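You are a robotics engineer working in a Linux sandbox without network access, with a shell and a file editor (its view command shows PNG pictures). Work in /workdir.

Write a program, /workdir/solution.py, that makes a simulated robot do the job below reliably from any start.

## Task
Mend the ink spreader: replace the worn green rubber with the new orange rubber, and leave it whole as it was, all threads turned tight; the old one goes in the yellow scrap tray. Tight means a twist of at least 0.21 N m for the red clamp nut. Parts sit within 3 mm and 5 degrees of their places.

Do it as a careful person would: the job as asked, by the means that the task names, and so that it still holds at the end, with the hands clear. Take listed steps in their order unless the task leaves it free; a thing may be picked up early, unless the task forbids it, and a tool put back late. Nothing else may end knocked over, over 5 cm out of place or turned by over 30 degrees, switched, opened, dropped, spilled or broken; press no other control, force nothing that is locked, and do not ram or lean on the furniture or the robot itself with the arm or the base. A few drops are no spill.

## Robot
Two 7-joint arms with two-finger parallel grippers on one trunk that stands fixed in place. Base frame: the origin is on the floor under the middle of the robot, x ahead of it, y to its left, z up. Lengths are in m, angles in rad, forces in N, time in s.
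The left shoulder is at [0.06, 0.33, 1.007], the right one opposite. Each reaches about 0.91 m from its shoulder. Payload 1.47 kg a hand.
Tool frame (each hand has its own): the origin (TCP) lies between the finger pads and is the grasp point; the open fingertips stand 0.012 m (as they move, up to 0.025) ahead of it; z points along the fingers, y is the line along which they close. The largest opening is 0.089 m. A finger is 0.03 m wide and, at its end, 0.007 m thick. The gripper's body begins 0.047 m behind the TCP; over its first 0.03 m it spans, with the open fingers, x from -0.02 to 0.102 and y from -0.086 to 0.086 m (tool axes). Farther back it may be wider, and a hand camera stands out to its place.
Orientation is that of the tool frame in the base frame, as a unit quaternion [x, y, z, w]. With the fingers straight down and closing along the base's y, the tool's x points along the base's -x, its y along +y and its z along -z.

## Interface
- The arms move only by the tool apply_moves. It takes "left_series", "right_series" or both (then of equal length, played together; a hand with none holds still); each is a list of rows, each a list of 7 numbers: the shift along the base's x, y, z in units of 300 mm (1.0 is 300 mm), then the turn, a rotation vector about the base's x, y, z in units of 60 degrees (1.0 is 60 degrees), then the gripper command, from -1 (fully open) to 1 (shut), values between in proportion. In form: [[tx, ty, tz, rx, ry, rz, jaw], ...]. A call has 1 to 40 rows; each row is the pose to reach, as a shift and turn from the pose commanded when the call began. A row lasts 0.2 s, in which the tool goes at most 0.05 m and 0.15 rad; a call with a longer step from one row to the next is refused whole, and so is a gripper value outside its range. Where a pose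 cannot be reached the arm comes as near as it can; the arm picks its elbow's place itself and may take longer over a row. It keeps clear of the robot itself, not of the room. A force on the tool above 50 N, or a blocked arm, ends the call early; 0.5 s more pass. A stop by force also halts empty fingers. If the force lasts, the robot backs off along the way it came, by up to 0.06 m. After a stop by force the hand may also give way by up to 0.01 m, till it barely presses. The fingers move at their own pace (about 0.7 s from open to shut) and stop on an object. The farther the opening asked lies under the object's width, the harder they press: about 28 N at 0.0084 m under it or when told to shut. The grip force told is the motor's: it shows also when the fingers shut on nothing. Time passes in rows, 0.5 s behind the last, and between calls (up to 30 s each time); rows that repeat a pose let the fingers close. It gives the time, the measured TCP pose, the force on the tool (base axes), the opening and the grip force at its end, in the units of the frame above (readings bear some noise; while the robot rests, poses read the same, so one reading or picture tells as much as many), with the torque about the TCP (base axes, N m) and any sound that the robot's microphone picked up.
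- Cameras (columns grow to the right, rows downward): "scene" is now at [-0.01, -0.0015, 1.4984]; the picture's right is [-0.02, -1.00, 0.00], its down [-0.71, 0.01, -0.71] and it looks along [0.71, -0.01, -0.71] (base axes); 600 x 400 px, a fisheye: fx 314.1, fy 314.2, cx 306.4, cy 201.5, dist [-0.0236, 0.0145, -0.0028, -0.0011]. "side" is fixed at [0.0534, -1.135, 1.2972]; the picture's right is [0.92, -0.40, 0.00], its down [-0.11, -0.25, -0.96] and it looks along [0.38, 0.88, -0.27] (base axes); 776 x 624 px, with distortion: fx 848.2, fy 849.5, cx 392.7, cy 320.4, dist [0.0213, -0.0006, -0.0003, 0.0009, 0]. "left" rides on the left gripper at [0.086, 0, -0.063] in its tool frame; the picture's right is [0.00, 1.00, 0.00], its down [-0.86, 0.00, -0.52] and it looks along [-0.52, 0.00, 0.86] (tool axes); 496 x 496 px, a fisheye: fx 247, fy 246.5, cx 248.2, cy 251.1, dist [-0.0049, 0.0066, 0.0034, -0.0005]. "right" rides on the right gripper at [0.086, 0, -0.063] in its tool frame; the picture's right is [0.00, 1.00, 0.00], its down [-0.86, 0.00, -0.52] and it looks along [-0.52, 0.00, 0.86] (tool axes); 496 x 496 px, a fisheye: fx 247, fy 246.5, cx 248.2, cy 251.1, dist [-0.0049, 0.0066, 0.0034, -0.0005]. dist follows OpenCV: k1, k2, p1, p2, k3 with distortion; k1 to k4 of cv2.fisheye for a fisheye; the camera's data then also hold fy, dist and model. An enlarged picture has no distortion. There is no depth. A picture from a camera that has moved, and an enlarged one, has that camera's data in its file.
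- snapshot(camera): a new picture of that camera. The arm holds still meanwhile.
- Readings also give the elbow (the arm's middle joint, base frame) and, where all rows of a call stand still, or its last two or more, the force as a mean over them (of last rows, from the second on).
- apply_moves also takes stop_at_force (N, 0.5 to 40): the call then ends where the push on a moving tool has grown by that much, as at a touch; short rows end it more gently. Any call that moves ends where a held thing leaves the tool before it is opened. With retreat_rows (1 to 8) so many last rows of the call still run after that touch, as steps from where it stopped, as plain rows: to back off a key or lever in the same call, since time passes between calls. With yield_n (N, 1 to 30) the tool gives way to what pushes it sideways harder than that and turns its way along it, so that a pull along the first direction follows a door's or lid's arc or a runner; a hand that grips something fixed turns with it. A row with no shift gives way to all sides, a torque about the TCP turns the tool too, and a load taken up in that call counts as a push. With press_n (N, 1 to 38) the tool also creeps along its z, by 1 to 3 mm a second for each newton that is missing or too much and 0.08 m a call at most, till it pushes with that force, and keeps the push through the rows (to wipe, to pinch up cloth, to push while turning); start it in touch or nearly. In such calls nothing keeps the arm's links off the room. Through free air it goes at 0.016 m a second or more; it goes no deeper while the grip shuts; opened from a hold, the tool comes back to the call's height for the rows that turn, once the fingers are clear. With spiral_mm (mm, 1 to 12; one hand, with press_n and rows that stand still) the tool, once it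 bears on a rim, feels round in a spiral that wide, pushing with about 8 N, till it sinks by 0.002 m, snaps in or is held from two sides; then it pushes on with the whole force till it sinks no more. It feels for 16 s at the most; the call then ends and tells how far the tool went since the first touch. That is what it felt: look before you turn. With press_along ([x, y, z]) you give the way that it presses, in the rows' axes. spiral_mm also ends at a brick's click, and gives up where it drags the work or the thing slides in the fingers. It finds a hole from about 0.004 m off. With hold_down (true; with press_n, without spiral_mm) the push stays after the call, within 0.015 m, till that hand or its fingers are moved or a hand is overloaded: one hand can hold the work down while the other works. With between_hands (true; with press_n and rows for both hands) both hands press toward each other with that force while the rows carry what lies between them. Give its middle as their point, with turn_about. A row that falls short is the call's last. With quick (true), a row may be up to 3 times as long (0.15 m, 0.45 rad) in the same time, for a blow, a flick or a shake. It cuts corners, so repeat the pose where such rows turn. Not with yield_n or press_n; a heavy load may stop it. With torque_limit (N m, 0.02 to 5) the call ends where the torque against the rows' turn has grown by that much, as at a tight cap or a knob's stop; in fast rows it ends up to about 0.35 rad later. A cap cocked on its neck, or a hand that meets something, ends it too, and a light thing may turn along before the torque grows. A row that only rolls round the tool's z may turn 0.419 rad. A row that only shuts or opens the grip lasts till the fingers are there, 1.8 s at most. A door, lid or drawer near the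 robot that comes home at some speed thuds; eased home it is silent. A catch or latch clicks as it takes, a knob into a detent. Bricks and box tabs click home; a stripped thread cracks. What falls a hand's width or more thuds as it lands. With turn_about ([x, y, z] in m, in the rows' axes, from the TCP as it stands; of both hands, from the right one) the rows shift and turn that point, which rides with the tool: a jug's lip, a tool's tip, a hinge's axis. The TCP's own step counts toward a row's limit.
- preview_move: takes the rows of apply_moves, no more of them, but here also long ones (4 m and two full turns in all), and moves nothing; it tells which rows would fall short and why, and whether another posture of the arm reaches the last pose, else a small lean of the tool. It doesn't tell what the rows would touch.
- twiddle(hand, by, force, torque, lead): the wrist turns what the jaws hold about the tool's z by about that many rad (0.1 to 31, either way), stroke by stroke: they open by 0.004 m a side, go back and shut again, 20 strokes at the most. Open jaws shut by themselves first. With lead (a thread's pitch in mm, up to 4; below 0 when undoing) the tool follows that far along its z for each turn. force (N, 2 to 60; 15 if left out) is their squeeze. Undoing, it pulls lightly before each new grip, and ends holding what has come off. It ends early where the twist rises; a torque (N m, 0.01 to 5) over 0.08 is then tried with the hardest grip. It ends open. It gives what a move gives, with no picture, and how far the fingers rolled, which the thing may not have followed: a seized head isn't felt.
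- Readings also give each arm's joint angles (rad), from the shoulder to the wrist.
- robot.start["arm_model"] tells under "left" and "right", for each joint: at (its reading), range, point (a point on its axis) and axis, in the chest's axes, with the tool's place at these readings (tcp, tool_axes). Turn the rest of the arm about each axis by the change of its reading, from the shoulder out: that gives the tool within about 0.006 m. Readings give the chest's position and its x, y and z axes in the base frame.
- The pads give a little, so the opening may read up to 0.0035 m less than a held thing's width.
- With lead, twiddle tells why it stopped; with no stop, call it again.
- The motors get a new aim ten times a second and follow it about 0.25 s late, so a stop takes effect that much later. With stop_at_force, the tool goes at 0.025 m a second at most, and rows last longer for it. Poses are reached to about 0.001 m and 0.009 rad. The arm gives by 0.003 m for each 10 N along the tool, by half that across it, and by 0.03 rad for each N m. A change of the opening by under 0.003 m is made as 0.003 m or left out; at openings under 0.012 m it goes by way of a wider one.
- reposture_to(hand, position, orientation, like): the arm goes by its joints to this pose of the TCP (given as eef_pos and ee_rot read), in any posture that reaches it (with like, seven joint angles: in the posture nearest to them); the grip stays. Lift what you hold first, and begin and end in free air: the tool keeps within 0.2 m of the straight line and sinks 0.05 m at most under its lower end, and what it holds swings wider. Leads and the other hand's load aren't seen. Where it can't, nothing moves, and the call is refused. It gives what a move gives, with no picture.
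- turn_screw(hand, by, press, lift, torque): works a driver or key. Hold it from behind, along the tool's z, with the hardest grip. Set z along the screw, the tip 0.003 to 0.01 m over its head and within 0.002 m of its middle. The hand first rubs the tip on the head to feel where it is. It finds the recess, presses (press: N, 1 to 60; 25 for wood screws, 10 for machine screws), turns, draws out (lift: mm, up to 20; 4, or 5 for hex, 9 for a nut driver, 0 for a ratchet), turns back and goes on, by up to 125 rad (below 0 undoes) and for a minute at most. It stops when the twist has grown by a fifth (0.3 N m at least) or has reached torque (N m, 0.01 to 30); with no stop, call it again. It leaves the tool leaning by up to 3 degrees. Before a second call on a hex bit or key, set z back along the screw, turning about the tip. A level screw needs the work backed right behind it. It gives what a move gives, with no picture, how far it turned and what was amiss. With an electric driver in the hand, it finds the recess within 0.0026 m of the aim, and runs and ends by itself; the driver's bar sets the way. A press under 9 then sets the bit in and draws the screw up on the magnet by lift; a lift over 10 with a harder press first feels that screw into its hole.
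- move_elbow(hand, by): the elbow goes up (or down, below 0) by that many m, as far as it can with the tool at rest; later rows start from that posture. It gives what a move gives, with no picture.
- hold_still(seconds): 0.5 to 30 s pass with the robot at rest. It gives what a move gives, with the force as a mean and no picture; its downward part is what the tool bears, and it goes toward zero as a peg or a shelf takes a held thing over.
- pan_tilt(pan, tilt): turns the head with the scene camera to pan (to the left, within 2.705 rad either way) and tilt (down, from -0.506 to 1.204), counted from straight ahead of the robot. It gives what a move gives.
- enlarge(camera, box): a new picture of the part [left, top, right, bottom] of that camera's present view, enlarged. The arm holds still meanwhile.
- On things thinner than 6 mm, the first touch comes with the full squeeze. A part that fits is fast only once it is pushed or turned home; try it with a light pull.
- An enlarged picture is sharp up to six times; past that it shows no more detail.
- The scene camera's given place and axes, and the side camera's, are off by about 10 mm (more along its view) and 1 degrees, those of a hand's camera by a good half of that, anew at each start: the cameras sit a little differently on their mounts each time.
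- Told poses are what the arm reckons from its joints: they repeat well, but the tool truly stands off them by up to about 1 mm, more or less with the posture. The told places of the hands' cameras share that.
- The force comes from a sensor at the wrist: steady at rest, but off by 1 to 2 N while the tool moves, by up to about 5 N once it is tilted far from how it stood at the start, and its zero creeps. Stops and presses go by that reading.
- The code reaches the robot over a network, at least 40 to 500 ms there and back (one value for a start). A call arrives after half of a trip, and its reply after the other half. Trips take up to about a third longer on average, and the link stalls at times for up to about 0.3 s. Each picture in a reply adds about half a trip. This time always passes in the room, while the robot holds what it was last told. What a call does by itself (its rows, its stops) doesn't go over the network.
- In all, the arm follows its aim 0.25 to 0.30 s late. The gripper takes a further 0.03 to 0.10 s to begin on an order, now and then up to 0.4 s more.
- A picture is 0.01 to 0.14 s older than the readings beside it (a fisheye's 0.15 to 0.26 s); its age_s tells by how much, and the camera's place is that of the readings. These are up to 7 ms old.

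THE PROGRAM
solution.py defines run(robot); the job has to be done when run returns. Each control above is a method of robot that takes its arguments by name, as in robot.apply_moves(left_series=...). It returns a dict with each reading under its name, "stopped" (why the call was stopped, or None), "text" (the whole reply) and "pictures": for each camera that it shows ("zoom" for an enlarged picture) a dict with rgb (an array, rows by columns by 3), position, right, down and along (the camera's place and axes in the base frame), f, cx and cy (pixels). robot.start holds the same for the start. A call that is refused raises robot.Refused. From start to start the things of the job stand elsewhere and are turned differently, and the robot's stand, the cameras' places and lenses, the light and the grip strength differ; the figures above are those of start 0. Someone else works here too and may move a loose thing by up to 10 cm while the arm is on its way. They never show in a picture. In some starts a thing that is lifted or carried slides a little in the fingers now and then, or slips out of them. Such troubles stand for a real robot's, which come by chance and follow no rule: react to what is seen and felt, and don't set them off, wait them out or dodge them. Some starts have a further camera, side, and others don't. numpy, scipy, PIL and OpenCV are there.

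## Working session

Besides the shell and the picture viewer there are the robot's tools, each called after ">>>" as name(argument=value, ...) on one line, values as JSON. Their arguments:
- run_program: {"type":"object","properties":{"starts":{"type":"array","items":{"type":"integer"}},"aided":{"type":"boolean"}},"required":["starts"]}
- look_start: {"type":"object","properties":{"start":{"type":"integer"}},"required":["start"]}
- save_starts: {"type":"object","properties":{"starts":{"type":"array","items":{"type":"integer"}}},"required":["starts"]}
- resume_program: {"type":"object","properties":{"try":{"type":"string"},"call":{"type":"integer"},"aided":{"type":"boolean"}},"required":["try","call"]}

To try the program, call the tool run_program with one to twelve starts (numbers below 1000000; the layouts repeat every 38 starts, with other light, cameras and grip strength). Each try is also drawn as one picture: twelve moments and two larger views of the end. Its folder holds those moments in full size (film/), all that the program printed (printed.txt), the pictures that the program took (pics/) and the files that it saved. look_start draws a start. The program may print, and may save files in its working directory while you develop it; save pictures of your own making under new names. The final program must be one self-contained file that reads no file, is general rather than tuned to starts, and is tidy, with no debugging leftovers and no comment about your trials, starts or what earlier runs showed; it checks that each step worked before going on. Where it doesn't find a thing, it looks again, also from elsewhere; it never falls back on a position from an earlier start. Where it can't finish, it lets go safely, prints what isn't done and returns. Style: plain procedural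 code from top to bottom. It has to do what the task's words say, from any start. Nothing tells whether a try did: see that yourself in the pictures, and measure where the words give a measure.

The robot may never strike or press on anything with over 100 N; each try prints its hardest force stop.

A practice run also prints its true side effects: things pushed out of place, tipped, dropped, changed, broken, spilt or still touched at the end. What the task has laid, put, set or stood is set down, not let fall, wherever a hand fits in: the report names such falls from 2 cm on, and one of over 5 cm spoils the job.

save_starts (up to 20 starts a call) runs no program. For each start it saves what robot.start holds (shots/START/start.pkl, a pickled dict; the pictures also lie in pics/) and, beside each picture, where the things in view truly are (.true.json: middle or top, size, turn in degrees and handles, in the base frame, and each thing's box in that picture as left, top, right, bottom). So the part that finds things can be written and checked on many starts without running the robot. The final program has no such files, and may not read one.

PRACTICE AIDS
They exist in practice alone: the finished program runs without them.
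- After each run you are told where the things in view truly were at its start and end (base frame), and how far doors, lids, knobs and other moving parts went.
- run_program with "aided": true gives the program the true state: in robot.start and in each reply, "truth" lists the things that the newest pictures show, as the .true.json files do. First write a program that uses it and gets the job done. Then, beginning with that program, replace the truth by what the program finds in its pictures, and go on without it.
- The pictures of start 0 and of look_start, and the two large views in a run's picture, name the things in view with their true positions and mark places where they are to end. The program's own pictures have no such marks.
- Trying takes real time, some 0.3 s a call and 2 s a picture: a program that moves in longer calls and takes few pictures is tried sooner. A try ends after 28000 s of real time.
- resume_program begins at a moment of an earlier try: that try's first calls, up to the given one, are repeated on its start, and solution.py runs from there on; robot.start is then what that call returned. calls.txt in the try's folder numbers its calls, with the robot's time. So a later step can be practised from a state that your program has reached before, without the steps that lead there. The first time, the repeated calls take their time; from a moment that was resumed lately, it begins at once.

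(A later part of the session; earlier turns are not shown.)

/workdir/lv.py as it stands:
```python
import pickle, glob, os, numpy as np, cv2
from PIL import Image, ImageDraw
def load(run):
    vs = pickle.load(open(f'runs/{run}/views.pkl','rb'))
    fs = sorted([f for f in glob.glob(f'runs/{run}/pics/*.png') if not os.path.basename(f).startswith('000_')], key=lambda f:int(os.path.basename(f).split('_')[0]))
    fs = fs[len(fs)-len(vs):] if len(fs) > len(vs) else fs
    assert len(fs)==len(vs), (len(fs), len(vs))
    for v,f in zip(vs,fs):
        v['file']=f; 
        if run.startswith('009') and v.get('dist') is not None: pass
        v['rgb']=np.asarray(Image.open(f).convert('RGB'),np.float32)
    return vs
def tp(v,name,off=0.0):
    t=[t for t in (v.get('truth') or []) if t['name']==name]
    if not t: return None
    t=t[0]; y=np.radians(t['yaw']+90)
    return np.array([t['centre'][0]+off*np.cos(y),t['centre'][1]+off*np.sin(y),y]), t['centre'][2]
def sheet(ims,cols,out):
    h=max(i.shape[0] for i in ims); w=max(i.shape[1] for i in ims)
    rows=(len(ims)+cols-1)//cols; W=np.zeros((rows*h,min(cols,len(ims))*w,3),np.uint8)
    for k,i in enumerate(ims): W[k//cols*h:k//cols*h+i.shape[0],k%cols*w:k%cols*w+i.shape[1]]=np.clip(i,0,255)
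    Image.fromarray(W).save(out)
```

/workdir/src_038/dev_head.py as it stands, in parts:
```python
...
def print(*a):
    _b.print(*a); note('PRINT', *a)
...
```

>>> run_program(starts=[1012,1013,1014,1015,1016,1017,1018,1019,1020,1021,1022,1023])

```text
start 1012: the program ran to its end; ended at 1092 s after 571 calls; force stops 0; side effects: none; picture: runs/038_start1012/film.png
truly, at the start (base frame, m): spreader holder middle [0.726, 0.09, 0.868], turned -97.0 degrees; new orange rubber middle [0.643, 0.372, 0.87], turned -93.0 degrees; clamp bar middle [0.69, 0.095, 0.871], turned -97.0 degrees; red clamp nut middle [0.698, 0.166, 0.881], turned -97.0 degrees; red clamp nut middle [0.681, 0.023, 0.881], turned -97.0 degrees; worn green rubber middle [0.681, 0.096, 0.862], turned -97.0 degrees; scrap top [0.631, -0.186, 0.854], turned -88.0 degrees; yellow scrap tray middle [0.631, -0.186, 0.862], turned -88.0 degrees; rubber stock board middle [0.643, 0.372, 0.858], turned -93.0 degrees
truly, at the end (base frame, m): spreader holder middle [0.725, 0.09, 0.868], turned -97.0 degrees; new orange rubber middle [0.68, 0.096, 0.862], turned -97.0 degrees; clamp bar middle [0.689, 0.095, 0.871], turned -97.0 degrees; red clamp nut middle [0.698, 0.166, 0.881], turned 96.0 degrees; red clamp nut middle [0.68, 0.023, 0.881], turned -119.0 degrees; worn green rubber middle [0.63, -0.188, 0.858], turned -88.0 degrees; scrap top [0.631, -0.186, 0.854], turned -88.0 degrees; first near wing screw middle [0.488, -0.546, 0.875], turned to 0.0 degrees (shut 0.0, open 180.0); first near register stop middle [0.492, -0.546, 0.843], slid to 0.0 (shut -0.04, open 0.04); rubber stock board middle [0.643, 0.372, 0.858], turned -93.0 degrees; yellow scrap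 tray middle [0.631, -0.186, 0.862], turned -88.0 degrees; front panel of the first station middle [0.727, -0.532, 0.85], its own corners [[0.688, -0.375, 0.85], [0.684, -0.675, 0.85], [0.79, -0.699, 0.85], [0.802, -0.381, 0.85]], 100% lying open
truly, parts that move: first near wing screw turns from 0 (shut) to 180 (open) degrees: 0 at the start, 0 to 0 on the way, 0 at the end; first near register stop slides from -40 (shut) to 40 (open) mm: 0 at the start, 0 to 0 on the way, 0 at the end
Trouble: the clamp bar slipped from the fingers.
The left nut resists with 0.43 N m.
The right nut resists with 0.41 N m.
The left nut resists with 0.45 N m.
The spreader is mended.

start 1013: the program ran to its end; ended at 1053 s after 601 calls; force stops 0; side effects: none; picture: runs/038_start1013/film.png
truly, at the start (base frame, m): spreader holder middle [0.537, 0.073, 0.868], turned -93.0 degrees; new orange rubber middle [0.533, 0.378, 0.87], turned -105.0 degrees; clamp bar middle [0.501, 0.075, 0.871], turned -93.0 degrees; red clamp nut middle [0.505, 0.147, 0.881], turned -93.0 degrees; red clamp nut middle [0.497, 0.003, 0.881], turned -93.0 degrees; worn green rubber middle [0.492, 0.076, 0.862], turned -93.0 degrees; scrap top [0.567, -0.198, 0.854], turned -86.0 degrees; rubber stock board middle [0.533, 0.378, 0.858], turned -105.0 degrees; yellow scrap tray middle [0.567, -0.198, 0.862], turned -86.0 degrees
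truly, at the end (base frame, m): spreader holder middle [0.536, 0.073, 0.868], turned -93.0 degrees; new orange rubber middle [0.492, 0.075, 0.862], turned -93.0 degrees; clamp bar middle [0.501, 0.075, 0.871], turned -93.0 degrees; red clamp nut middle [0.504, 0.147, 0.881], turned 119.0 degrees; red clamp nut middle [0.496, 0.003, 0.881], turned -121.0 degrees; worn green rubber middle [0.568, -0.197, 0.858], turned -85.0 degrees; scrap top [0.567, -0.198, 0.854], turned -86.0 degrees; rubber stock board middle [0.533, 0.378, 0.858], turned -105.0 degrees; first near wing screw middle [0.388, -0.546, 0.875], turned to 0.0 degrees (shut 0.0, open 180.0); first near register stop middle [0.392, -0.546, 0.843], slid to 0.0 (shut -0.04, open 0.04); yellow scrap tray middle [0.567, -0.198, 0.862], turned -86.0 degrees; front panel of the first station middle [0.627, -0.532, 0.85], its own corners [[0.588, -0.375, 0.85], [0.584, -0.675, 0.85], [0.69, -0.699, 0.85], [0.702, -0.381, 0.85]], 100% lying open; middle panel of the first station middle [0.789, -0.547, 0.85], its own corners [[0.75, -0.392, 0.85], [0.747, -0.69, 0.85], [0.851, -0.71, 0.85], [0.864, -0.4, 0.85]], 100% lying open
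truly, parts that move: first near wing screw turns from 0 (shut) to 180 (open) degrees: 0 at the start, 0 to 0 on the way, 0 at the end; first near register stop slides from -40 (shut) to 40 (open) mm: 0 at the start, 0 to 0 on the way, 0 at the end
Trouble: the clamp bar slipped from the fingers.
The left nut resists with 0.43 N m.
The right nut resists with 0.35 N m.
The left nut resists with 0.42 N m.
The spreader is mended.

start 1014: the program ran to its end; ended at 930 s after 609 calls; force stops 0; side effects: none; picture: runs/038_start1014/film.png
truly, at the start (base frame, m): spreader holder middle [0.623, -0.061, 0.868], turned -107.0 degrees; new orange rubber middle [0.593, 0.231, 0.87], turned -97.0 degrees; clamp bar middle [0.588, -0.051, 0.871], turned -107.0 degrees; red clamp nut middle [0.609, 0.018, 0.881], turned -107.0 degrees; red clamp nut middle [0.568, -0.12, 0.881], turned -107.0 degrees; worn green rubber middle [0.58, -0.048, 0.862], turned -107.0 degrees; scrap top [0.603, -0.343, 0.854], turned -84.0 degrees; rubber stock board middle [0.593, 0.231, 0.858], turned -97.0 degrees; yellow scrap tray middle [0.603, -0.343, 0.862], turned -84.0 degrees
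truly, at the end (base frame, m): spreader holder middle [0.622, -0.062, 0.868], turned -107.0 degrees; new orange rubber middle [0.579, -0.049, 0.862], turned -107.0 degrees; clamp bar middle [0.587, -0.051, 0.871], turned -107.0 degrees; red clamp nut middle [0.608, 0.017, 0.881], turned 102.0 degrees; red clamp nut middle [0.566, -0.12, 0.881], turned -122.0 degrees; worn green rubber middle [0.602, -0.343, 0.858], turned -83.0 degrees; scrap top [0.603, -0.343, 0.854], turned -84.0 degrees; yellow scrap tray middle [0.603, -0.343, 0.862], turned -84.0 degrees; rubber stock board middle [0.593, 0.231, 0.858], turned -97.0 degrees; first near wing screw middle [0.438, -0.696, 0.875], turned to 0.0 degrees (shut 0.0, open 180.0); first near register stop middle [0.442, -0.696, 0.843], slid to 0.0 (shut -0.04, open 0.04); small squeegee middle [0.787, 0.57, 0.884], turned -90.0 degrees; front panel of the first station middle [0.677, -0.682, 0.85], its own corners [[0.638, -0.525, 0.85], [0.634, -0.825, 0.85], [0.74, -0.849, 0.85], [0.752, -0.531, 0.85]], 100% lying open
truly, parts that move: first near wing screw turns from 0 (shut) to 180 (open) degrees: 0 at the start, 0 to 0 on the way, 0 at the end; first near register stop slides from -40 (shut) to 40 (open) mm: 0 at the start, 0 to 0 on the way, 0 at the end
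Trouble: the right nut cannot be gripped.
Trouble: the right nut lay out of reach.
The left nut resists with 0.42 N m.
The right nut resists with 0.37 N m.
The left nut resists with 0.49 N m.
The spreader is mended.

start 1015: the program ran to its end; ended at 851 s after 543 calls; force stops 0; side effects: none; picture: runs/038_start1015/film.png
truly, at the start (base frame, m): spreader holder middle [0.671, 0.004, 0.868], turned -88.0 degrees; new orange rubber middle [0.655, 0.272, 0.87], turned -94.0 degrees; clamp bar middle [0.634, 0.003, 0.871], turned -88.0 degrees; red clamp nut middle [0.632, 0.075, 0.881], turned -88.0 degrees; red clamp nut middle [0.636, -0.069, 0.881], turned -88.0 degrees; worn green rubber middle [0.625, 0.003, 0.862], turned -88.0 degrees; scrap top [0.667, -0.285, 0.854], turned -90.0 degrees; yellow scrap tray middle [0.667, -0.285, 0.862], turned -90.0 degrees; rubber stock board middle [0.655, 0.272, 0.858], turned -94.0 degrees
truly, at the end (base frame, m): spreader holder middle [0.659, 0.005, 0.868], turned -90.0 degrees; new orange rubber middle [0.614, 0.006, 0.862], turned -90.0 degrees; clamp bar middle [0.623, 0.005, 0.871], turned -90.0 degrees; red clamp nut middle [0.622, 0.077, 0.881], turned 122.0 degrees; red clamp nut middle [0.622, -0.067, 0.881], turned -104.0 degrees; worn green rubber middle [0.665, -0.287, 0.858], turned -90.0 degrees; scrap top [0.667, -0.285, 0.854], turned -90.0 degrees; rubber stock board middle [0.656, 0.272, 0.858], turned -94.0 degrees; yellow scrap tray middle [0.667, -0.285, 0.862], turned -90.0 degrees; first near wing screw middle [0.488, -0.646, 0.875], turned to 0.0 degrees (shut 0.0, open 180.0); first near register stop middle [0.492, -0.646, 0.843], slid to 0.0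 (shut -0.04, open 0.04); front panel of the first station middle [0.727, -0.632, 0.85], its own corners [[0.688, -0.475, 0.85], [0.684, -0.775, 0.85], [0.79, -0.799, 0.85], [0.802, -0.481, 0.85]], 100% lying open
truly, parts that move: first near wing screw turns from 0 (shut) to 180 (open) degrees: 0 at the start, 0 to 0 on the way, 0 at the end; first near register stop slides from -40 (shut) to 40 (open) mm: 0 at the start, 0 to 0 on the way, 0 at the end
The left nut resists with 0.35 N m.
The right nut resists with 0.44 N m.
The left nut resists with 0.39 N m.
The spreader is mended.

start 1016: the program ran to its end; ended at 830 s after 535 calls; force stops 0; side effects: none; picture: runs/038_start1016/film.png
truly, at the start (base frame, m): spreader holder middle [0.639, 0.0, 0.868], turned -74.0 degrees; new orange rubber middle [0.616, 0.274, 0.87], turned -99.0 degrees; clamp bar middle [0.604, -0.01, 0.871], turned -74.0 degrees; red clamp nut middle [0.585, 0.059, 0.881], turned -74.0 degrees; red clamp nut middle [0.623, -0.079, 0.881], turned -74.0 degrees; worn green rubber middle [0.595, -0.012, 0.862], turned -74.0 degrees; scrap top [0.599, -0.301, 0.854], turned -87.0 degrees; rubber stock board middle [0.616, 0.274, 0.858], turned -99.0 degrees; yellow scrap tray middle [0.599, -0.301, 0.862], turned -87.0 degrees
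truly, at the end (base frame, m): spreader holder middle [0.638, -0.003, 0.868], turned -75.0 degrees; new orange rubber middle [0.595, -0.015, 0.862], turned -75.0 degrees; clamp bar middle [0.603, -0.012, 0.871], turned -75.0 degrees; red clamp nut middle [0.585, 0.057, 0.881], turned 159.0 degrees; red clamp nut middle [0.621, -0.082, 0.881], turned -64.0 degrees; worn green rubber middle [0.598, -0.299, 0.858], turned -87.0 degrees; scrap top [0.599, -0.301, 0.854], turned -87.0 degrees; yellow scrap tray middle [0.599, -0.301, 0.862], turned -87.0 degrees; rubber stock board middle [0.616, 0.273, 0.858], turned -99.0 degrees; first near wing screw middle [0.438, -0.646, 0.875], turned to 0.0 degrees (shut 0.0, open 180.0); first near register stop middle [0.442, -0.646, 0.843], slid to 0.0 (shut -0.04, open 0.04); front panel of the first station middle [0.677, -0.632, 0.85], its own corners [[0.638, -0.475, 0.85], [0.634, -0.775, 0.85], [0.74, -0.799, 0.85], [0.752, -0.481, 0.85]], 100% lying open
truly, parts that move: first near wing screw turns from 0 (shut) to 180 (open) degrees: 0 at the start, 0 to 0 on the way, 0 at the end; first near register stop slides from -40 (shut) to 40 (open) mm: 0 at the start, 0 to 0 on the way, 0 at the end
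The left nut resists with 0.40 N m.
The right nut resists with 0.33 N m.
The left nut resists with 0.43 N m.
The spreader is mended.

start 1017: the program ran to its end; ended at 843 s after 544 calls; force stops 0; side effects: none; picture: runs/038_start1017/film.png
truly, at the start (base frame, m): spreader holder middle [0.459, 0.06, 0.868], turned -86.0 degrees; new orange rubber middle [0.517, 0.331, 0.87], turned -90.0 degrees; clamp bar middle [0.423, 0.057, 0.871], turned -86.0 degrees; red clamp nut middle [0.418, 0.129, 0.881], turned -86.0 degrees; red clamp nut middle [0.428, -0.015, 0.881], turned -86.0 degrees; worn green rubber middle [0.414, 0.056, 0.862], turned -86.0 degrees; scrap top [0.487, -0.24, 0.854], turned -98.0 degrees; yellow scrap tray middle [0.487, -0.24, 0.862], turned -98.0 degrees; rubber stock board middle [0.517, 0.331, 0.858], turned -90.0 degrees
truly, at the end (base frame, m): spreader holder middle [0.458, 0.057, 0.868], turned -88.0 degrees; new orange rubber middle [0.413, 0.056, 0.862], turned -88.0 degrees; clamp bar middle [0.421, 0.056, 0.871], turned -88.0 degrees; red clamp nut middle [0.419, 0.128, 0.881], turned 136.0 degrees; red clamp nut middle [0.424, -0.016, 0.881], turned -110.0 degrees; worn green rubber middle [0.487, -0.244, 0.858], turned -97.0 degrees; scrap top [0.487, -0.24, 0.854], turned -98.0 degrees; rubber stock board middle [0.517, 0.331, 0.858], turned -91.0 degrees; yellow scrap tray middle [0.487, -0.24, 0.862], turned -98.0 degrees; first near wing screw middle [0.338, -0.596, 0.875], turned to 0.0 degrees (shut 0.0, open 180.0); first near register stop middle [0.342, -0.596, 0.843], slid to 0.0 (shut -0.04, open 0.04); front panel of the first station middle [0.577, -0.582, 0.85],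 its own corners [[0.538, -0.425, 0.85], [0.534, -0.725, 0.85], [0.64, -0.749, 0.85], [0.652, -0.431, 0.85]], 100% lying open; middle panel of the first station middle [0.739, -0.597, 0.85], its own corners [[0.7, -0.442, 0.85], [0.697, -0.74, 0.85], [0.801, -0.76, 0.85], [0.814, -0.45, 0.85]], 100% lying open; small squeegee middle [0.687, 0.67, 0.884], turned -90.0 degrees
truly, parts that move: first near wing screw turns from 0 (shut) to 180 (open) degrees: 0 at the start, 0 to 0 on the way, 0 at the end; first near register stop slides from -40 (shut) to 40 (open) mm: 0 at the start, 0 to 0 on the way, 0 at the end
The left nut resists with 0.45 N m.
The right nut resists with 0.39 N m.
The left nut resists with 0.40 N m.
The spreader is mended.

start 1018: the program ran to its end; ended at 826 s after 543 calls; force stops 0; side effects: none; picture: runs/038_start1018/film.png
truly, at the start (base frame, m): spreader holder middle [0.531, -0.014, 0.868], turned -82.0 degrees; new orange rubber middle [0.537, 0.284, 0.87], turned -85.0 degrees; clamp bar middle [0.495, -0.019, 0.871], turned -82.0 degrees; red clamp nut middle [0.485, 0.052, 0.881], turned -82.0 degrees; red clamp nut middle [0.505, -0.09, 0.881], turned -82.0 degrees; worn green rubber middle [0.486, -0.02, 0.862], turned -82.0 degrees; scrap top [0.57, -0.295, 0.854], turned -90.0 degrees; rubber stock board middle [0.537, 0.284, 0.858], turned -85.0 degrees; yellow scrap tray middle [0.57, -0.295, 0.862], turned -90.0 degrees
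truly, at the end (base frame, m): spreader holder middle [0.529, -0.013, 0.868], turned -84.0 degrees; new orange rubber middle [0.484, -0.018, 0.862], turned -83.0 degrees; clamp bar middle [0.493, -0.017, 0.871], turned -83.0 degrees; red clamp nut middle [0.485, 0.055, 0.881], turned 100.0 degrees; red clamp nut middle [0.501, -0.088, 0.881], turned -82.0 degrees; worn green rubber middle [0.57, -0.294, 0.858], turned -90.0 degrees; scrap top [0.57, -0.295, 0.854], turned -90.0 degrees; rubber stock board middle [0.537, 0.284, 0.858], turned -85.0 degrees; yellow scrap tray middle [0.57, -0.295, 0.862], turned -90.0 degrees; first near wing screw middle [0.388, -0.646, 0.875], turned to 0.0 degrees (shut 0.0, open 180.0); first near register stop middle [0.392, -0.646, 0.843], slid to 0.0 (shut -0.04, open 0.04); front panel of the first station middle [0.627, -0.632, 0.85], its own corners [[0.588, -0.475, 0.85], [0.584, -0.775, 0.85], [0.69, -0.799, 0.85], [0.702, -0.481, 0.85]], 100% lying open; small squeegee middle [0.737, 0.62, 0.884], turned -90.0 degrees
truly, parts that move: first near register stop slides from -40 (shut) to 40 (open) mm: 0 at the start, 0 to 0 on the way, 0 at the end; first near wing screw turns from 0 (shut) to 180 (open) degrees: 0 at the start, 0 to 0 on the way, 0 at the end
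The left nut resists with 0.39 N m.
The right nut resists with 0.33 N m.
The left nut resists with 0.36 N m.
The spreader is mended.

start 1019: the program ran to its end; ended at 829 s after 546 calls; force stops 0; side effects: none; picture: runs/038_start1019/film.png
truly, at the start (base frame, m): spreader holder middle [0.592, -0.001, 0.868], turned -67.0 degrees; new orange rubber middle [0.533, 0.279, 0.87], turned -87.0 degrees; clamp bar middle [0.558, -0.015, 0.871], turned -67.0 degrees; red clamp nut middle [0.53, 0.051, 0.881], turned -67.0 degrees; red clamp nut middle [0.586, -0.082, 0.881], turned -67.0 degrees; worn green rubber middle [0.55, -0.019, 0.862], turned -67.0 degrees; scrap top [0.539, -0.295, 0.854], turned -94.0 degrees; rubber stock board middle [0.533, 0.279, 0.858], turned -87.0 degrees; yellow scrap tray middle [0.539, -0.295, 0.862], turned -94.0 degrees
truly, at the end (base frame, m): spreader holder middle [0.592, -0.003, 0.868], turned -68.0 degrees; new orange rubber middle [0.55, -0.02, 0.862], turned -68.0 degrees; clamp bar middle [0.559, -0.016, 0.871], turned -68.0 degrees; red clamp nut middle [0.531, 0.05, 0.881], turned 173.0 degrees; red clamp nut middle [0.586, -0.084, 0.881], turned -45.0 degrees; worn green rubber middle [0.538, -0.297, 0.858], turned -95.0 degrees; scrap top [0.539, -0.295, 0.854], turned -94.0 degrees; yellow scrap tray middle [0.539, -0.295, 0.862], turned -94.0 degrees; rubber stock board middle [0.533, 0.279, 0.858], turned -87.0 degrees; first near wing screw middle [0.388, -0.646, 0.875], turned to 0.0 degrees (shut 0.0, open 180.0); first near register stop middle [0.392, -0.646, 0.843], slid to 0.0 (shut -0.04, open 0.04); front panel of the first station middle [0.627, -0.632, 0.85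], its own corners [[0.588, -0.475, 0.85], [0.584, -0.775, 0.85], [0.69, -0.799, 0.85], [0.702, -0.481, 0.85]], 100% lying open; small squeegee middle [0.737, 0.62, 0.884], turned -90.0 degrees
truly, parts that move: first near wing screw turns from 0 (shut) to 180 (open) degrees: 0 at the start, 0 to 0 on the way, 0 at the end; first near register stop slides from -40 (shut) to 40 (open) mm: 0 at the start, 0 to 0 on the way, 0 at the end
Trouble: the worn rubber slipped from the fingers.
The left nut resists with 0.44 N m.
The right nut resists with 0.41 N m.
The left nut resists with 0.37 N m.
The spreader is mended.

start 1020: the program ran to its end; ended at 929 s after 646 calls; force stops 0; side effects: none; picture: runs/038_start1020/film.png
truly, at the start (base frame, m): spreader holder middle [0.628, -0.08, 0.868], turned -92.0 degrees; new orange rubber middle [0.669, 0.218, 0.87], turned -88.0 degrees; clamp bar middle [0.592, -0.079, 0.871], turned -92.0 degrees; red clamp nut middle [0.595, -0.007, 0.881], turned -92.0 degrees; red clamp nut middle [0.589, -0.151, 0.881], turned -92.0 degrees; worn green rubber middle [0.583, -0.078, 0.862], turned -92.0 degrees; scrap top [0.652, -0.35, 0.854], turned -90.0 degrees; rubber stock board middle [0.669, 0.218, 0.858], turned -88.0 degrees; yellow scrap tray middle [0.652, -0.35, 0.862], turned -90.0 degrees
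truly, at the end (base frame, m): spreader holder middle [0.622, -0.081, 0.868], turned -94.0 degrees; new orange rubber middle [0.576, -0.077, 0.862], turned -95.0 degrees; clamp bar middle [0.586, -0.078, 0.871], turned -94.0 degrees; red clamp nut middle [0.591, -0.006, 0.881], turned 125.0 degrees; red clamp nut middle [0.58, -0.15, 0.881], turned -100.0 degrees; worn green rubber middle [0.65, -0.352, 0.858], turned -90.0 degrees; scrap top [0.652, -0.35, 0.854], turned -90.0 degrees; yellow scrap tray middle [0.652, -0.35, 0.862], turned -90.0 degrees; rubber stock board middle [0.668, 0.218, 0.858], turned -87.0 degrees; first near wing screw middle [0.488, -0.696, 0.875], turned to 0.0 degrees (shut 0.0, open 180.0); first near register stop middle [0.492, -0.696, 0.843], slid to 0.0 (shut -0.04, open 0.04)
truly, parts that move: first near register stop slides from -40 (shut) to 40 (open) mm: 0 at the start, 0 to 0 on the way, 0 at the end; first near wing screw turns from 0 (shut) to 180 (open) degrees: 0 at the start, 0 to 0 on the way, 0 at the end
Trouble: the clamp bar slipped from the fingers.
The left nut resists with 0.37 N m.
The right nut resists with 0.45 N m.
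The left nut resists with 0.46 N m.
The spreader is mended.

start 1021: the program ran to its end; ended at 767 s after 533 calls; force stops 0; side effects: none; picture: runs/038_start1021/film.png
truly, at the start (base frame, m): spreader holder middle [0.527, 0.096, 0.868], turned -95.0 degrees; new orange rubber middle [0.547, 0.376, 0.87], turned -86.0 degrees; clamp bar middle [0.491, 0.099, 0.871], turned -95.0 degrees; red clamp nut middle [0.497, 0.171, 0.881], turned -95.0 degrees; red clamp nut middle [0.485, 0.028, 0.881], turned -95.0 degrees; worn green rubber middle [0.482, 0.1, 0.862], turned -95.0 degrees; scrap top [0.558, -0.195, 0.854], turned -88.0 degrees; yellow scrap tray middle [0.558, -0.195, 0.862], turned -88.0 degrees; rubber stock board middle [0.547, 0.376, 0.858], turned -86.0 degrees
truly, at the end (base frame, m): spreader holder middle [0.526, 0.096, 0.868], turned -96.0 degrees; new orange rubber middle [0.48, 0.1, 0.862], turned -96.0 degrees; clamp bar middle [0.489, 0.099, 0.871], turned -96.0 degrees; red clamp nut middle [0.497, 0.171, 0.881], turned 112.0 degrees; red clamp nut middle [0.482, 0.028, 0.881], turned -140.0 degrees; worn green rubber middle [0.558, -0.197, 0.858], turned -88.0 degrees; scrap top [0.558, -0.195, 0.854], turned -88.0 degrees; rubber stock board middle [0.546, 0.376, 0.858], turned -86.0 degrees; first near wing screw middle [0.388, -0.546, 0.875], turned to 0.0 degrees (shut 0.0, open 180.0); first near register stop middle [0.392, -0.546, 0.843], slid to 0.0 (shut -0.04, open 0.04); yellow scrap tray middle [0.558, -0.195, 0.862], turned -88.0 degrees; front panel of the first station middle [0.627, -0.532, 0.85], its own corners [[0.588, -0.375, 0.85], [0.584, -0.675, 0.85], [0.69, -0.699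, 0.85], [0.702, -0.381, 0.85]], 100% lying open; middle panel of the first station middle [0.789, -0.547, 0.85], its own corners [[0.75, -0.392, 0.85], [0.747, -0.69, 0.85], [0.851, -0.71, 0.85], [0.864, -0.4, 0.85]], 100% lying open
truly, parts that move: first near wing screw turns from 0 (shut) to 180 (open) degrees: 0 at the start, 0 to 0 on the way, 0 at the end; first near register stop slides from -40 (shut) to 40 (open) mm: 0 at the start, 0 to 0 on the way, 0 at the end
The left nut resists with 0.41 N m.
The right nut resists with 0.36 N m.
The left nut resists with 0.36 N m.
The spreader is mended.

start 1022: the program ran to its end; ended at 844 s after 532 calls; force stops 0; side effects: none; picture: runs/038_start1022/film.png
truly, at the start (base frame, m): spreader holder middle [0.552, 0.001, 0.868], turned -50.0 degrees; new orange rubber middle [0.504, 0.28, 0.87], turned -84.0 degrees; clamp bar middle [0.524, -0.022, 0.871], turned -50.0 degrees; red clamp nut middle [0.478, 0.033, 0.881], turned -50.0 degrees; red clamp nut middle [0.57, -0.078, 0.881], turned -50.0 degrees; worn green rubber middle [0.517, -0.028, 0.862], turned -50.0 degrees; scrap top [0.503, -0.288, 0.854], turned -94.0 degrees; yellow scrap tray middle [0.503, -0.288, 0.862], turned -94.0 degrees; rubber stock board middle [0.504, 0.28, 0.858], turned -84.0 degrees
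truly, at the end (base frame, m): spreader holder middle [0.552, 0.0, 0.868], turned -51.0 degrees; new orange rubber middle [0.517, -0.028, 0.862], turned -51.0 degrees; clamp bar middle [0.524, -0.023, 0.871], turned -51.0 degrees; red clamp nut middle [0.478, 0.033, 0.881], turned -149.0 degrees; red clamp nut middle [0.568, -0.079, 0.881], turned -21.0 degrees; worn green rubber middle [0.503, -0.289, 0.858], turned -92.0 degrees; scrap top [0.503, -0.288, 0.854], turned -94.0 degrees; yellow scrap tray middle [0.503, -0.288, 0.862], turned -94.0 degrees; rubber stock board middle [0.504, 0.28, 0.858], turned -84.0 degrees; first near wing screw middle [0.338, -0.646, 0.875], turned to 0.0 degrees (shut 0.0, open 180.0); front panel of the first station middle [0.577, -0.632, 0.85], its own corners [[0.538, -0.475, 0.85], [0.534, -0.775, 0.85], [0.64, -0.799, 0.85], [0.652, -0.481, 0.85]], 100% lying open; first near register stop middle [0.342, -0.646, 0.843], slid to 0.0 (shut -0.04, open 0.04); small squeegee middle [0.687, 0.62, 0.884], turned -90.0 degrees; middle panel of the first station middle [0.739, -0.647, 0.85], its own corners [[0.7, -0.492, 0.85], [0.697, -0.79, 0.85], [0.801, -0.81, 0.85], [0.814, -0.5, 0.85]], 100% lying open
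truly, parts that move: first near wing screw turns from 0 (shut) to 180 (open) degrees: 0 at the start, 0 to 0 on the way, 0 at the end; first near register stop slides from -40 (shut) to 40 (open) mm: 0 at the start, 0 to 0 on the way, 0 at the end
The left nut resists with 0.34 N m.
The right nut resists with 0.42 N m.
The left nut resists with 0.44 N m.
The spreader is mended.

start 1023: the program ran to its end; ended at 900 s after 558 calls; force stops 0; side effects: none; picture: runs/038_start1023/film.png
truly, at the start (base frame, m): spreader holder middle [0.639, -0.054, 0.868], turned -110.0 degrees; new orange rubber middle [0.571, 0.233, 0.87], turned -86.0 degrees; clamp bar middle [0.605, -0.041, 0.871], turned -110.0 degrees; red clamp nut middle [0.63, 0.027, 0.881], turned -110.0 degrees; red clamp nut middle [0.58, -0.109, 0.881], turned -110.0 degrees; worn green rubber middle [0.597, -0.038, 0.862], turned -110.0 degrees; scrap top [0.568, -0.35, 0.854], turned -77.0 degrees; yellow scrap tray middle [0.568, -0.35, 0.862], turned -77.0 degrees; rubber stock board middle [0.571, 0.233, 0.858], turned -86.0 degrees
truly, at the end (base frame, m): spreader holder middle [0.638, -0.054, 0.868], turned -110.0 degrees; new orange rubber middle [0.596, -0.038, 0.862], turned -110.0 degrees; clamp bar middle [0.604, -0.041, 0.871], turned -110.0 degrees; red clamp nut middle [0.629, 0.026, 0.881], turned 102.0 degrees; red clamp nut middle [0.579, -0.109, 0.881], turned -109.0 degrees; worn green rubber middle [0.567, -0.352, 0.858], turned -77.0 degrees; scrap top [0.568, -0.35, 0.854], turned -77.0 degrees; yellow scrap tray middle [0.568, -0.35, 0.862], turned -77.0 degrees; rubber stock board middle [0.571, 0.233, 0.858], turned -86.0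 degrees; first near wing screw middle [0.388, -0.696, 0.875], turned to 0.0 degrees (shut 0.0, open 180.0); first near register stop middle [0.393, -0.696, 0.843], slid to 0.0 (shut -0.04, open 0.04); small squeegee middle [0.737, 0.57, 0.884], turned -90.0 degrees; front panel of the first station middle [0.627, -0.682, 0.85], its own corners [[0.588, -0.524, 0.85], [0.584, -0.825, 0.85], [0.69, -0.849, 0.85], [0.702, -0.53, 0.85]], 100% lying open
truly, parts that move: first near register stop slides from -40 (shut) to 40 (open) mm: 0 at the start, 0 to 0 on the way, 0 at the end; first near wing screw turns from 0 (shut) to 180 (open) degrees: 0 at the start, 0 to 0 on the way, 0 at the end
The left nut resists with 0.34 N m.
The right nut resists with 0.38 N m.
The left nut resists with 0.35 N m.
The spreader is mended.
```

```bash
cd /workdir && cat src/d_nuts.py; ls runs/038_start1014/pics | grep png | tr '\n' ' '
```

```text
# ---------------------------------------------------------------- nuts

def roll(hand, angle, advance=0.0, pace=0.41):
    """Turn the tool about its own axis, rising by advance for each rad. Returns how far it turned."""
    count = max(1, int(np.ceil(abs(angle) / pace)))
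    rows = [row(UP * advance * angle * k / count, UP * angle * k / count, hand['width']) for k in range(1, count + 1)]
    start, wrist = hand['yaw'], reading(hand, 'joint angles')[6]
    if play(hand, rows):
        hand['yaw'] += hand['side'] * (reading(hand, 'joint angles')[6] - wrist)
        take_present_pose(hand)
    else:
        hand['pos'] = hand['pos'] + UP * advance * angle
        hand['yaw'] += angle
        hand['rot'] = orientation(hand['yaw'])
    return hand['yaw'] - start


def grip_again(hand, yaw):
    """Let go of the nut, turn the wrist to a yaw and grip again. Returns the torque read while open."""
    set_jaws(hand, NUT_WIDTH + 0.011)
    roll(hand, yaw - hand['yaw'])
    torque = reading(hand, 'torque')[2]
    set_jaws(hand, 0.0)
    if not holds(hand, NUT_WIDTH):
        raise Failed('%s is not between the fingers' % hand['nut'])
    return torque


def long_stroke(hand, sense):
    """Turn the free-running nut through the wrist's whole range: up with sense 1, down with -1."""
    grip_again(hand, hand['yaw'] - hand['side'] * reading(hand, 'joint angles')[6] - sense * STROKE / 2)
    return roll(hand, sense * STROKE, LEAD) * LEAD


def nut_place(hand, job):
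    """Where the middle of the upper face of the hand's nut should be."""
    if hand['undone'] is None:
        return job[hand['nut']]
    return spot(job['holder'], hand['side'] * STUD, 0, NUT_TOP + hand['undone'])


def see_nut(view, guess, half, other):
    """The nut nearest to a guess, leaving out the other one; None if not seen."""
    for z in (guess[2], BENCH + NUT_THICK, NUT_TOP):
        sight = view['place'] + (other - view['place']) * (z - view['place'][2]) / (other[2] - view['place'][2])
        nuts = [nut for nut in find_nuts(view, z, guess, half) if gap(nut, sight) > 0.02]
        if nuts:
            return min(nuts, key=lambda nut: gap(nut, guess))
    return None


def locate_nut(hand, job, yaw):
    """Measure the middle of the upper face of the hand's nut, from straight above and then aslant."""
    guess, other = nut_place(hand, job), nut_place(hand['other'], job)
    for _ in range(5):
        rays = []
        for behind in (0.06, 0.0):
            above = spot([*guess[:2], yaw], 0, behind, max(guess[2] + 0.06, BENCH + 0.075))
            travel(hand, above, yaw, NUT_WIDTH + 0.014)
            view = look(hand)
            nut = see_nut(view, guess, 0.13, other)
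            if nut is None or gap(nut, guess) > (0.008 if behind else 0.03):
                break
            rays.append((view['place'], (nut - view['place']) / np.linalg.norm(nut - view['place'])))
        else:
            sideways = [np.eye(3) - np.outer(ray, ray) for _, ray in rays]
            nut = np.linalg.solve(sum(sideways), sum(s @ place for s, (place, _) in zip(sideways, rays)))
            note('nut', (nut - guess) * 1000)
            return nut
        if hand['undone'] is not None:
            raise Failed('%s is not seen on its stud' % hand['nut'])
        guess = survey(hand, lambda view: see_nut(view, guess, 0.25, other), hand['nut']) if nut is None else nut
    raise Failed('%s cannot be measured' % hand['nut'])


def grip_nut(hand, nut, yaw):
    take_hold(hand, nut + UP * (NUT_GRIP - NUT_THICK), yaw, NUT_WIDTH, hand['nut'])


def nut_height(hand, underside):
    """The TCP height that puts the held nut's underside at a height."""
    return tool_height(hand, underside + NUT_GRIP, NUT_WIDTH)


def comes_free(hand):
    """Pull lightly at the gripped nut: whether it lifts. If it does not, the hand goes back."""
    z = hand['pos'][2]
    lift_to(hand, z + 0.004, step=0.002)
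    force = pull(hand)
    note('pull', force)
    if force > 1.3:
        lift_to(hand, z, step=0.002)
    return force <= 1.3


def lift_nut(hand, job):
    """Lift the gripped nut to carrying height. Its place of rest is on the bench beside the handle."""
    take_as_load(hand, hand['nut'], NUT_WIDTH)
    park = spot(job['holder'], hand['side'] * PARK_LEFT, PARK_BACK, nut_height(hand, BENCH))
    hand['load']['rest'] = (park, facing(hand, job['holder']), 0.0)
    lift_to(hand, max(nut_height(hand, CARRY), hand['pos'][2]), step=0.005)


def pick_up_nut(hand, job):
    """Find the hand's loose nut and lift it. If it proves to be on the thread, it stays there."""
    yaw = facing(hand, job['holder'])
    nut = locate_nut(hand, job, yaw)
    if abs(nut[2] - BENCH - NUT_THICK) < 0.003:
        nut[2] = BENCH + NUT_THICK
    job[hand['nut']] = nut
    need_in_reach(hand, nut + UP * (NUT_GRIP - NUT_THICK), NUT_WIDTH, hand['nut'])
    for turn in (0.0, 1.57, 0.79, 2.36):
        try:
            grip_nut(hand, nut, yaw + hand['side'] * turn)
            break
        except Failed:
            release(hand)
    else:
        raise Failed('%s cannot be gripped' % hand['nut'])
    if gap(nut, spot(job['holder'], hand['side'] * STUD)) < 0.005 and not comes_free(hand):
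        hand['undone'] = nut[2] - NUT_TOP
    else:
        lift_nut(hand, job)


def hold_nut(hand, job, coming, gripping):
    """Grip the hand's nut on its stud, coming in at one yaw and shutting at another (from the holder's)."""
    nut = locate_nut(hand, job, job['holder'][2] + hand['side'] * coming)
    grip_nut(hand, at_height(nut, NUT_TOP + hand['undone']), job['holder'][2] + hand['side'] * gripping)


def loosen_nuts(left, job):
    """Give each nut its first turn while the other hand keeps the spreader from turning along."""
    right = left['other']
    locate_holder(right, job)
    hold_nut(right, job, OUTER, OUTER)
    hold_nut(left, job, INNER, INNER)
    for hand in (left, right):
        hand['undone'] += roll(hand, OUTER - INNER, LEAD, pace=0.15) * LEAD
        note('loosened', reading(hand, 'torque'))
    release(right)
    stand_by(right)
    release(left)


def take_nut_off(hand, job):
    """Undo the hand's nut until it lifts off, and set it down beside the handle."""
    locate_holder(hand, job)
    if hand['undone'] is None:
        pick_up_nut(hand, job)
    else:
        hold_nut(hand, job, np.pi / 2, np.pi / 2)
    while hand['undone'] is not None:
        if hand['undone'] > THREAD + 0.005:
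            raise Failed('%s does not come off' % hand['nut'])
        hand['undone'] += long_stroke(hand, 1)
        if hand['undone'] > THREAD and comes_free(hand):
            job[hand['nut']], hand['undone'] = nut_place(hand, job), None
            lift_nut(hand, job)
    park, yaw, _ = hand['load']['rest']
    roll(hand, yaw - hand['yaw'])
    travel(hand, at_height(park, hand['pos'][2]), yaw)
    above = lower_to_touch(hand, park[2])
    job[hand['nut']] = at_height(park, BENCH + NUT_THICK)
    release(hand)
    if above > 0.006:
        raise Failed('%s came to rest on something else' % hand['nut'])


def set_nut_on(hand, job):
    """Bring the held nut to its stud and lower it over the tip, onto the start of the thread."""
    side, holder = hand['side'], job['holder']
    yaw = facing(hand, holder)
    for outward, back in AIMS:
        travel(hand, spot(holder, side * (STUD + 0.035), 0, nut_height(hand, CARRY)), yaw)
        view = look(hand)
        tip = see_stud(hand, view, spot(holder, side * STUD))
        tool = reading(hand, 'eef_pos')
        middle, score = nut_face(view, at_height(tool, tool[2] - nut_height(hand, -NUT_THICK)), 0.005)
        note('nut in hand', (middle - tool) * 1000, score)
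        if score < 0.4 or gap(middle, tool) > 0.003:
            raise Failed('%s does not sit in the middle of the fingers' % hand['nut'])
        aim = tip - (middle - tool) + spot([0, 0, holder[2]], side * outward, back)
        travel(hand, at_height(aim, hand['pos'][2]), yaw)
        settle(hand, at_height(aim, nut_height(hand, STUD_TOP + 0.002)), yaw)
        seat = nut_height(hand, BAR_TOP + THREAD)
        for _ in range(2):
            if hand['pos'][2] > seat + 0.0015:
                lift_to(hand, seat - 0.003, step=0.002, guard=3)
        note('nut on', reading(hand, 'eef_pos')[2] - seat, reading(hand, 'wrist_force'))
        if hand['pos'][2] < seat + 0.002:
            job[hand['nut']], hand['load'] = at_height(tip, NUT_TOP + THREAD), None
            return
        if hand['pos'][2] > nut_height(hand, STUD_TOP + 0.0015):
            raise Failed('%s has slid down in the fingers' % hand['nut'])
        lift_to(hand, nut_height(hand, CARRY), step=0.004)
    raise Failed('%s does not go over its stud' % hand['nut'])


def put_nut_on(hand, job):
    """Start the hand's nut on its thread and run it down to about a turn short of its seat."""
    locate_holder(hand, job)
    if hand['undone'] is None:
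        pick_up_nut(hand, job)
    if hand['load']:
        set_nut_on(hand, job)
        undone = THREAD + long_stroke(hand, -1) + long_stroke(hand, -1)
        if comes_free(hand):
            lift_to(hand, hand['pos'][2] - 0.004, step=0.002, guard=3)
            raise Failed('the thread has not taken %s' % hand['nut'])
        hand['undone'] = undone
        while hand['undone'] > STROKE * LEAD + 0.0008:
            hand['undone'] += long_stroke(hand, -1)
    release(hand)


def tighten(hand, job):
    """Turn the gripped nut on until it resists with the twist asked for.

    Near its seat the hand goes in small steps, and the twist is the mean reading of the last three.
    """
    end, start = sorted(job['holder'][2] + hand['side'] * np.array([INNER, OUTER]))
    twists = []
    while hand['undone'] > -0.002:
        unloaded, readings = grip_again(hand, start), [0.0, 0.0]
        while hand['yaw'] > end + 0.05:
            angle = min(max(hand['undone'] / LEAD - 0.6, 0.1), hand['yaw'] - end)
            hand['undone'] += roll(hand, -angle, LEAD, pace=0.15) * LEAD
            readings.append(reading(hand, 'torque')[2] - unloaded)
            twists.append(np.mean(readings[-3:]))
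            note('twist', readings[-1], hand['undone'] / LEAD)
            if twists[-1] >= TIGHT or max(twists[:-8], default=0) >= TIGHT_ENOUGH:
                print('%s resists with %.2f N m.' % (hand['nut'].capitalize(), max(twists)))
                return
    raise Failed('%s does not get tight' % hand['nut'])


def tighten_nuts(left, job):
    """Tighten each nut while the other hand holds the spreader by the other, then try the first again."""
    right = left['other']
    locate_holder(right, job)
    hold_nut(right, job, OUTER, OUTER)
    hold_nut(left, job, INNER, OUTER)
    for hand in (left, right, left):
        tighten(hand, job)
        grip_again(hand, job['holder'][2] + hand['side'] * OUTER)
    release(left)
    stand_by(left)
    release(right)
    for hand in (right, left):
        holder = locate_holder(hand, job)
        hand['undone'] = max(locate_nut(hand, job, facing(hand, holder))[2] - NUT_TOP, 0.0)
        if hand['undone'] > 0.003:
            raise Failed('%s is not down on the bar' % hand['nut'])
000_left.png 000_right.png 000_scene.png 000_side.png 005_right.png 007_right.png 010_right.png 012_right.png 014_right.png 017_right.png 019_right.png 023_right.png 025_right.png 037_right.png 040_right.png 049_left.png 052_left.png 054_left.png 056_left.png 059_left.png 061_left.png 065_left.png 073_right.png 077_right.png 079_right.png 086_left.png 089_left.png 108_left.png 111_left.png 113_left.png 166_right.png 168_right.png 170_right.png 218_right.png 221_right.png 226_right.png 231_right.png 235_right.png 243_right.png 245_right.png 247_right.png 253_right.png 258_right.png 262_right.png 270_right.png 272_right.png 275_left.png 277_left.png 280_left.png 285_left.png 290_left.png 294_left.png 296_left.png 297_zoom.png 301_left.png 303_left.png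 304_zoom.png 307_left.png 309_left.png 325_left.png 327_left.png 329_left.png 334_left.png 339_left.png 343_left.png 344_zoom.png 347_left.png 349_left.png 350_zoom.png 353_left.png 355_left.png 370_left.png 372_left.png 374_left.png 376_left.png 383_left.png 384_zoom.png 425_right.png 427_right.png 429_right.png 458_right.png 460_right.png 462_right.png 464_right.png 478_right.png 480_right.png 482_right.png 484_right.png 492_right.png 493_zoom.png 532_right.png 535_right.png 537_right.png 543_left.png 545_left.png 634_right.png 636_right.png 638_right.png 641_left.png 643_left.png 645_left.png 648_right.png 650_right.png 660_right.png 662_right.png 663_right.png 
```

View /workdir/runs/038_start1014/film.png

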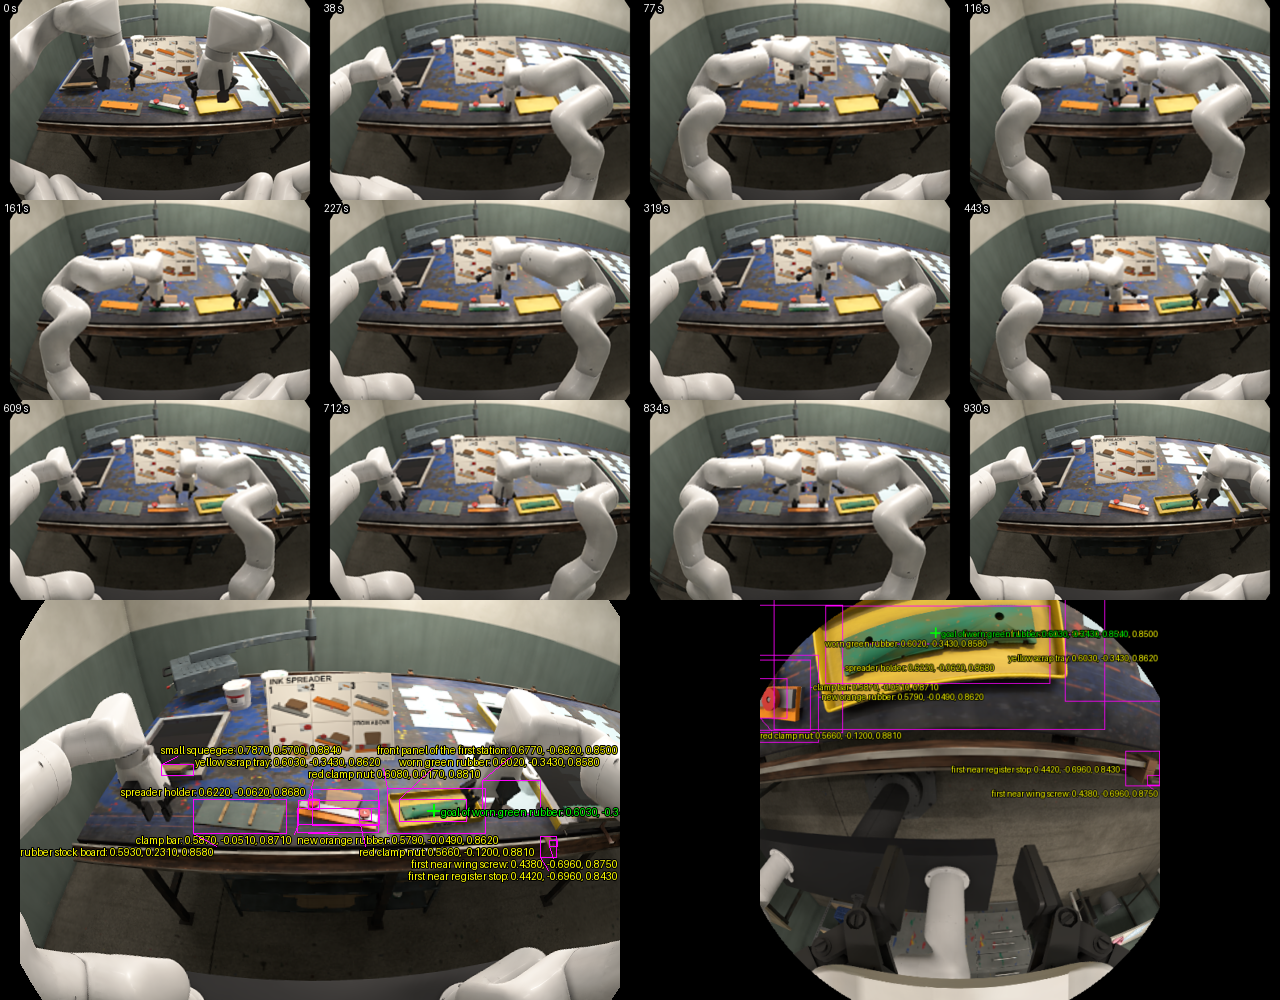

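```bash
cd /workdir && python3 -c "
import lv, numpy as np, json
from PIL import Image, ImageDraw
ns='221 425 427 429 458 460 462 464 478 480 482 484'.split()
ims=[]
for n in ns:
    im=Image.open(f'runs/038_start1014/pics/{n}_right.png').convert('RGB').resize((400,400),Image.LANCZOS)
    j=json.load(open(f'runs/038_start1014/pics/{n}_right.json')); print(n,j.get('position'),j.get('along'))
    ImageDraw.Draw(im).text((5,5),n,fill=(255,255,0)); ims.append(np.asarray(im,np.float32))
lv.sheet(ims,4,'viz/r1014.png')
"
```

```text
221 [0.5862, -0.004, 1.0445] [0.0116, -0.5165, -0.8561]
425 [0.5847, 0.0002, 1.0389] [0.0082, -0.5204, -0.8539]
427 [0.6491, -0.1082, 0.9896] [-0.0094, -0.5191, -0.8547]
429 [0.6505, -0.0482, 0.989] [-0.0091, -0.5189, -0.8548]
458 [0.5848, -0.0026, 1.0397] [-0.0128, -0.5128, -0.8584]
460 [0.6476, -0.1074, 0.9894] [0.0147, -0.5169, -0.8559]
462 [0.7409, -0.1235, 0.9896] [0.0147, -0.5171, -0.8557]
464 [0.7312, -0.0655, 0.9894] [0.0152, -0.5168, -0.856]
478 [0.5825, 0.0023, 1.04] [0.0019, -0.5155, -0.8569]
480 [0.7437, -0.1233, 0.9896] [0.005, -0.5169, -0.8561]
482 [0.7232, -0.129, 0.9895] [0.0056, -0.5166, -0.8563]
484 [0.7213, -0.0693, 0.9899] [0.0053, -0.5165, -0.8562]
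```

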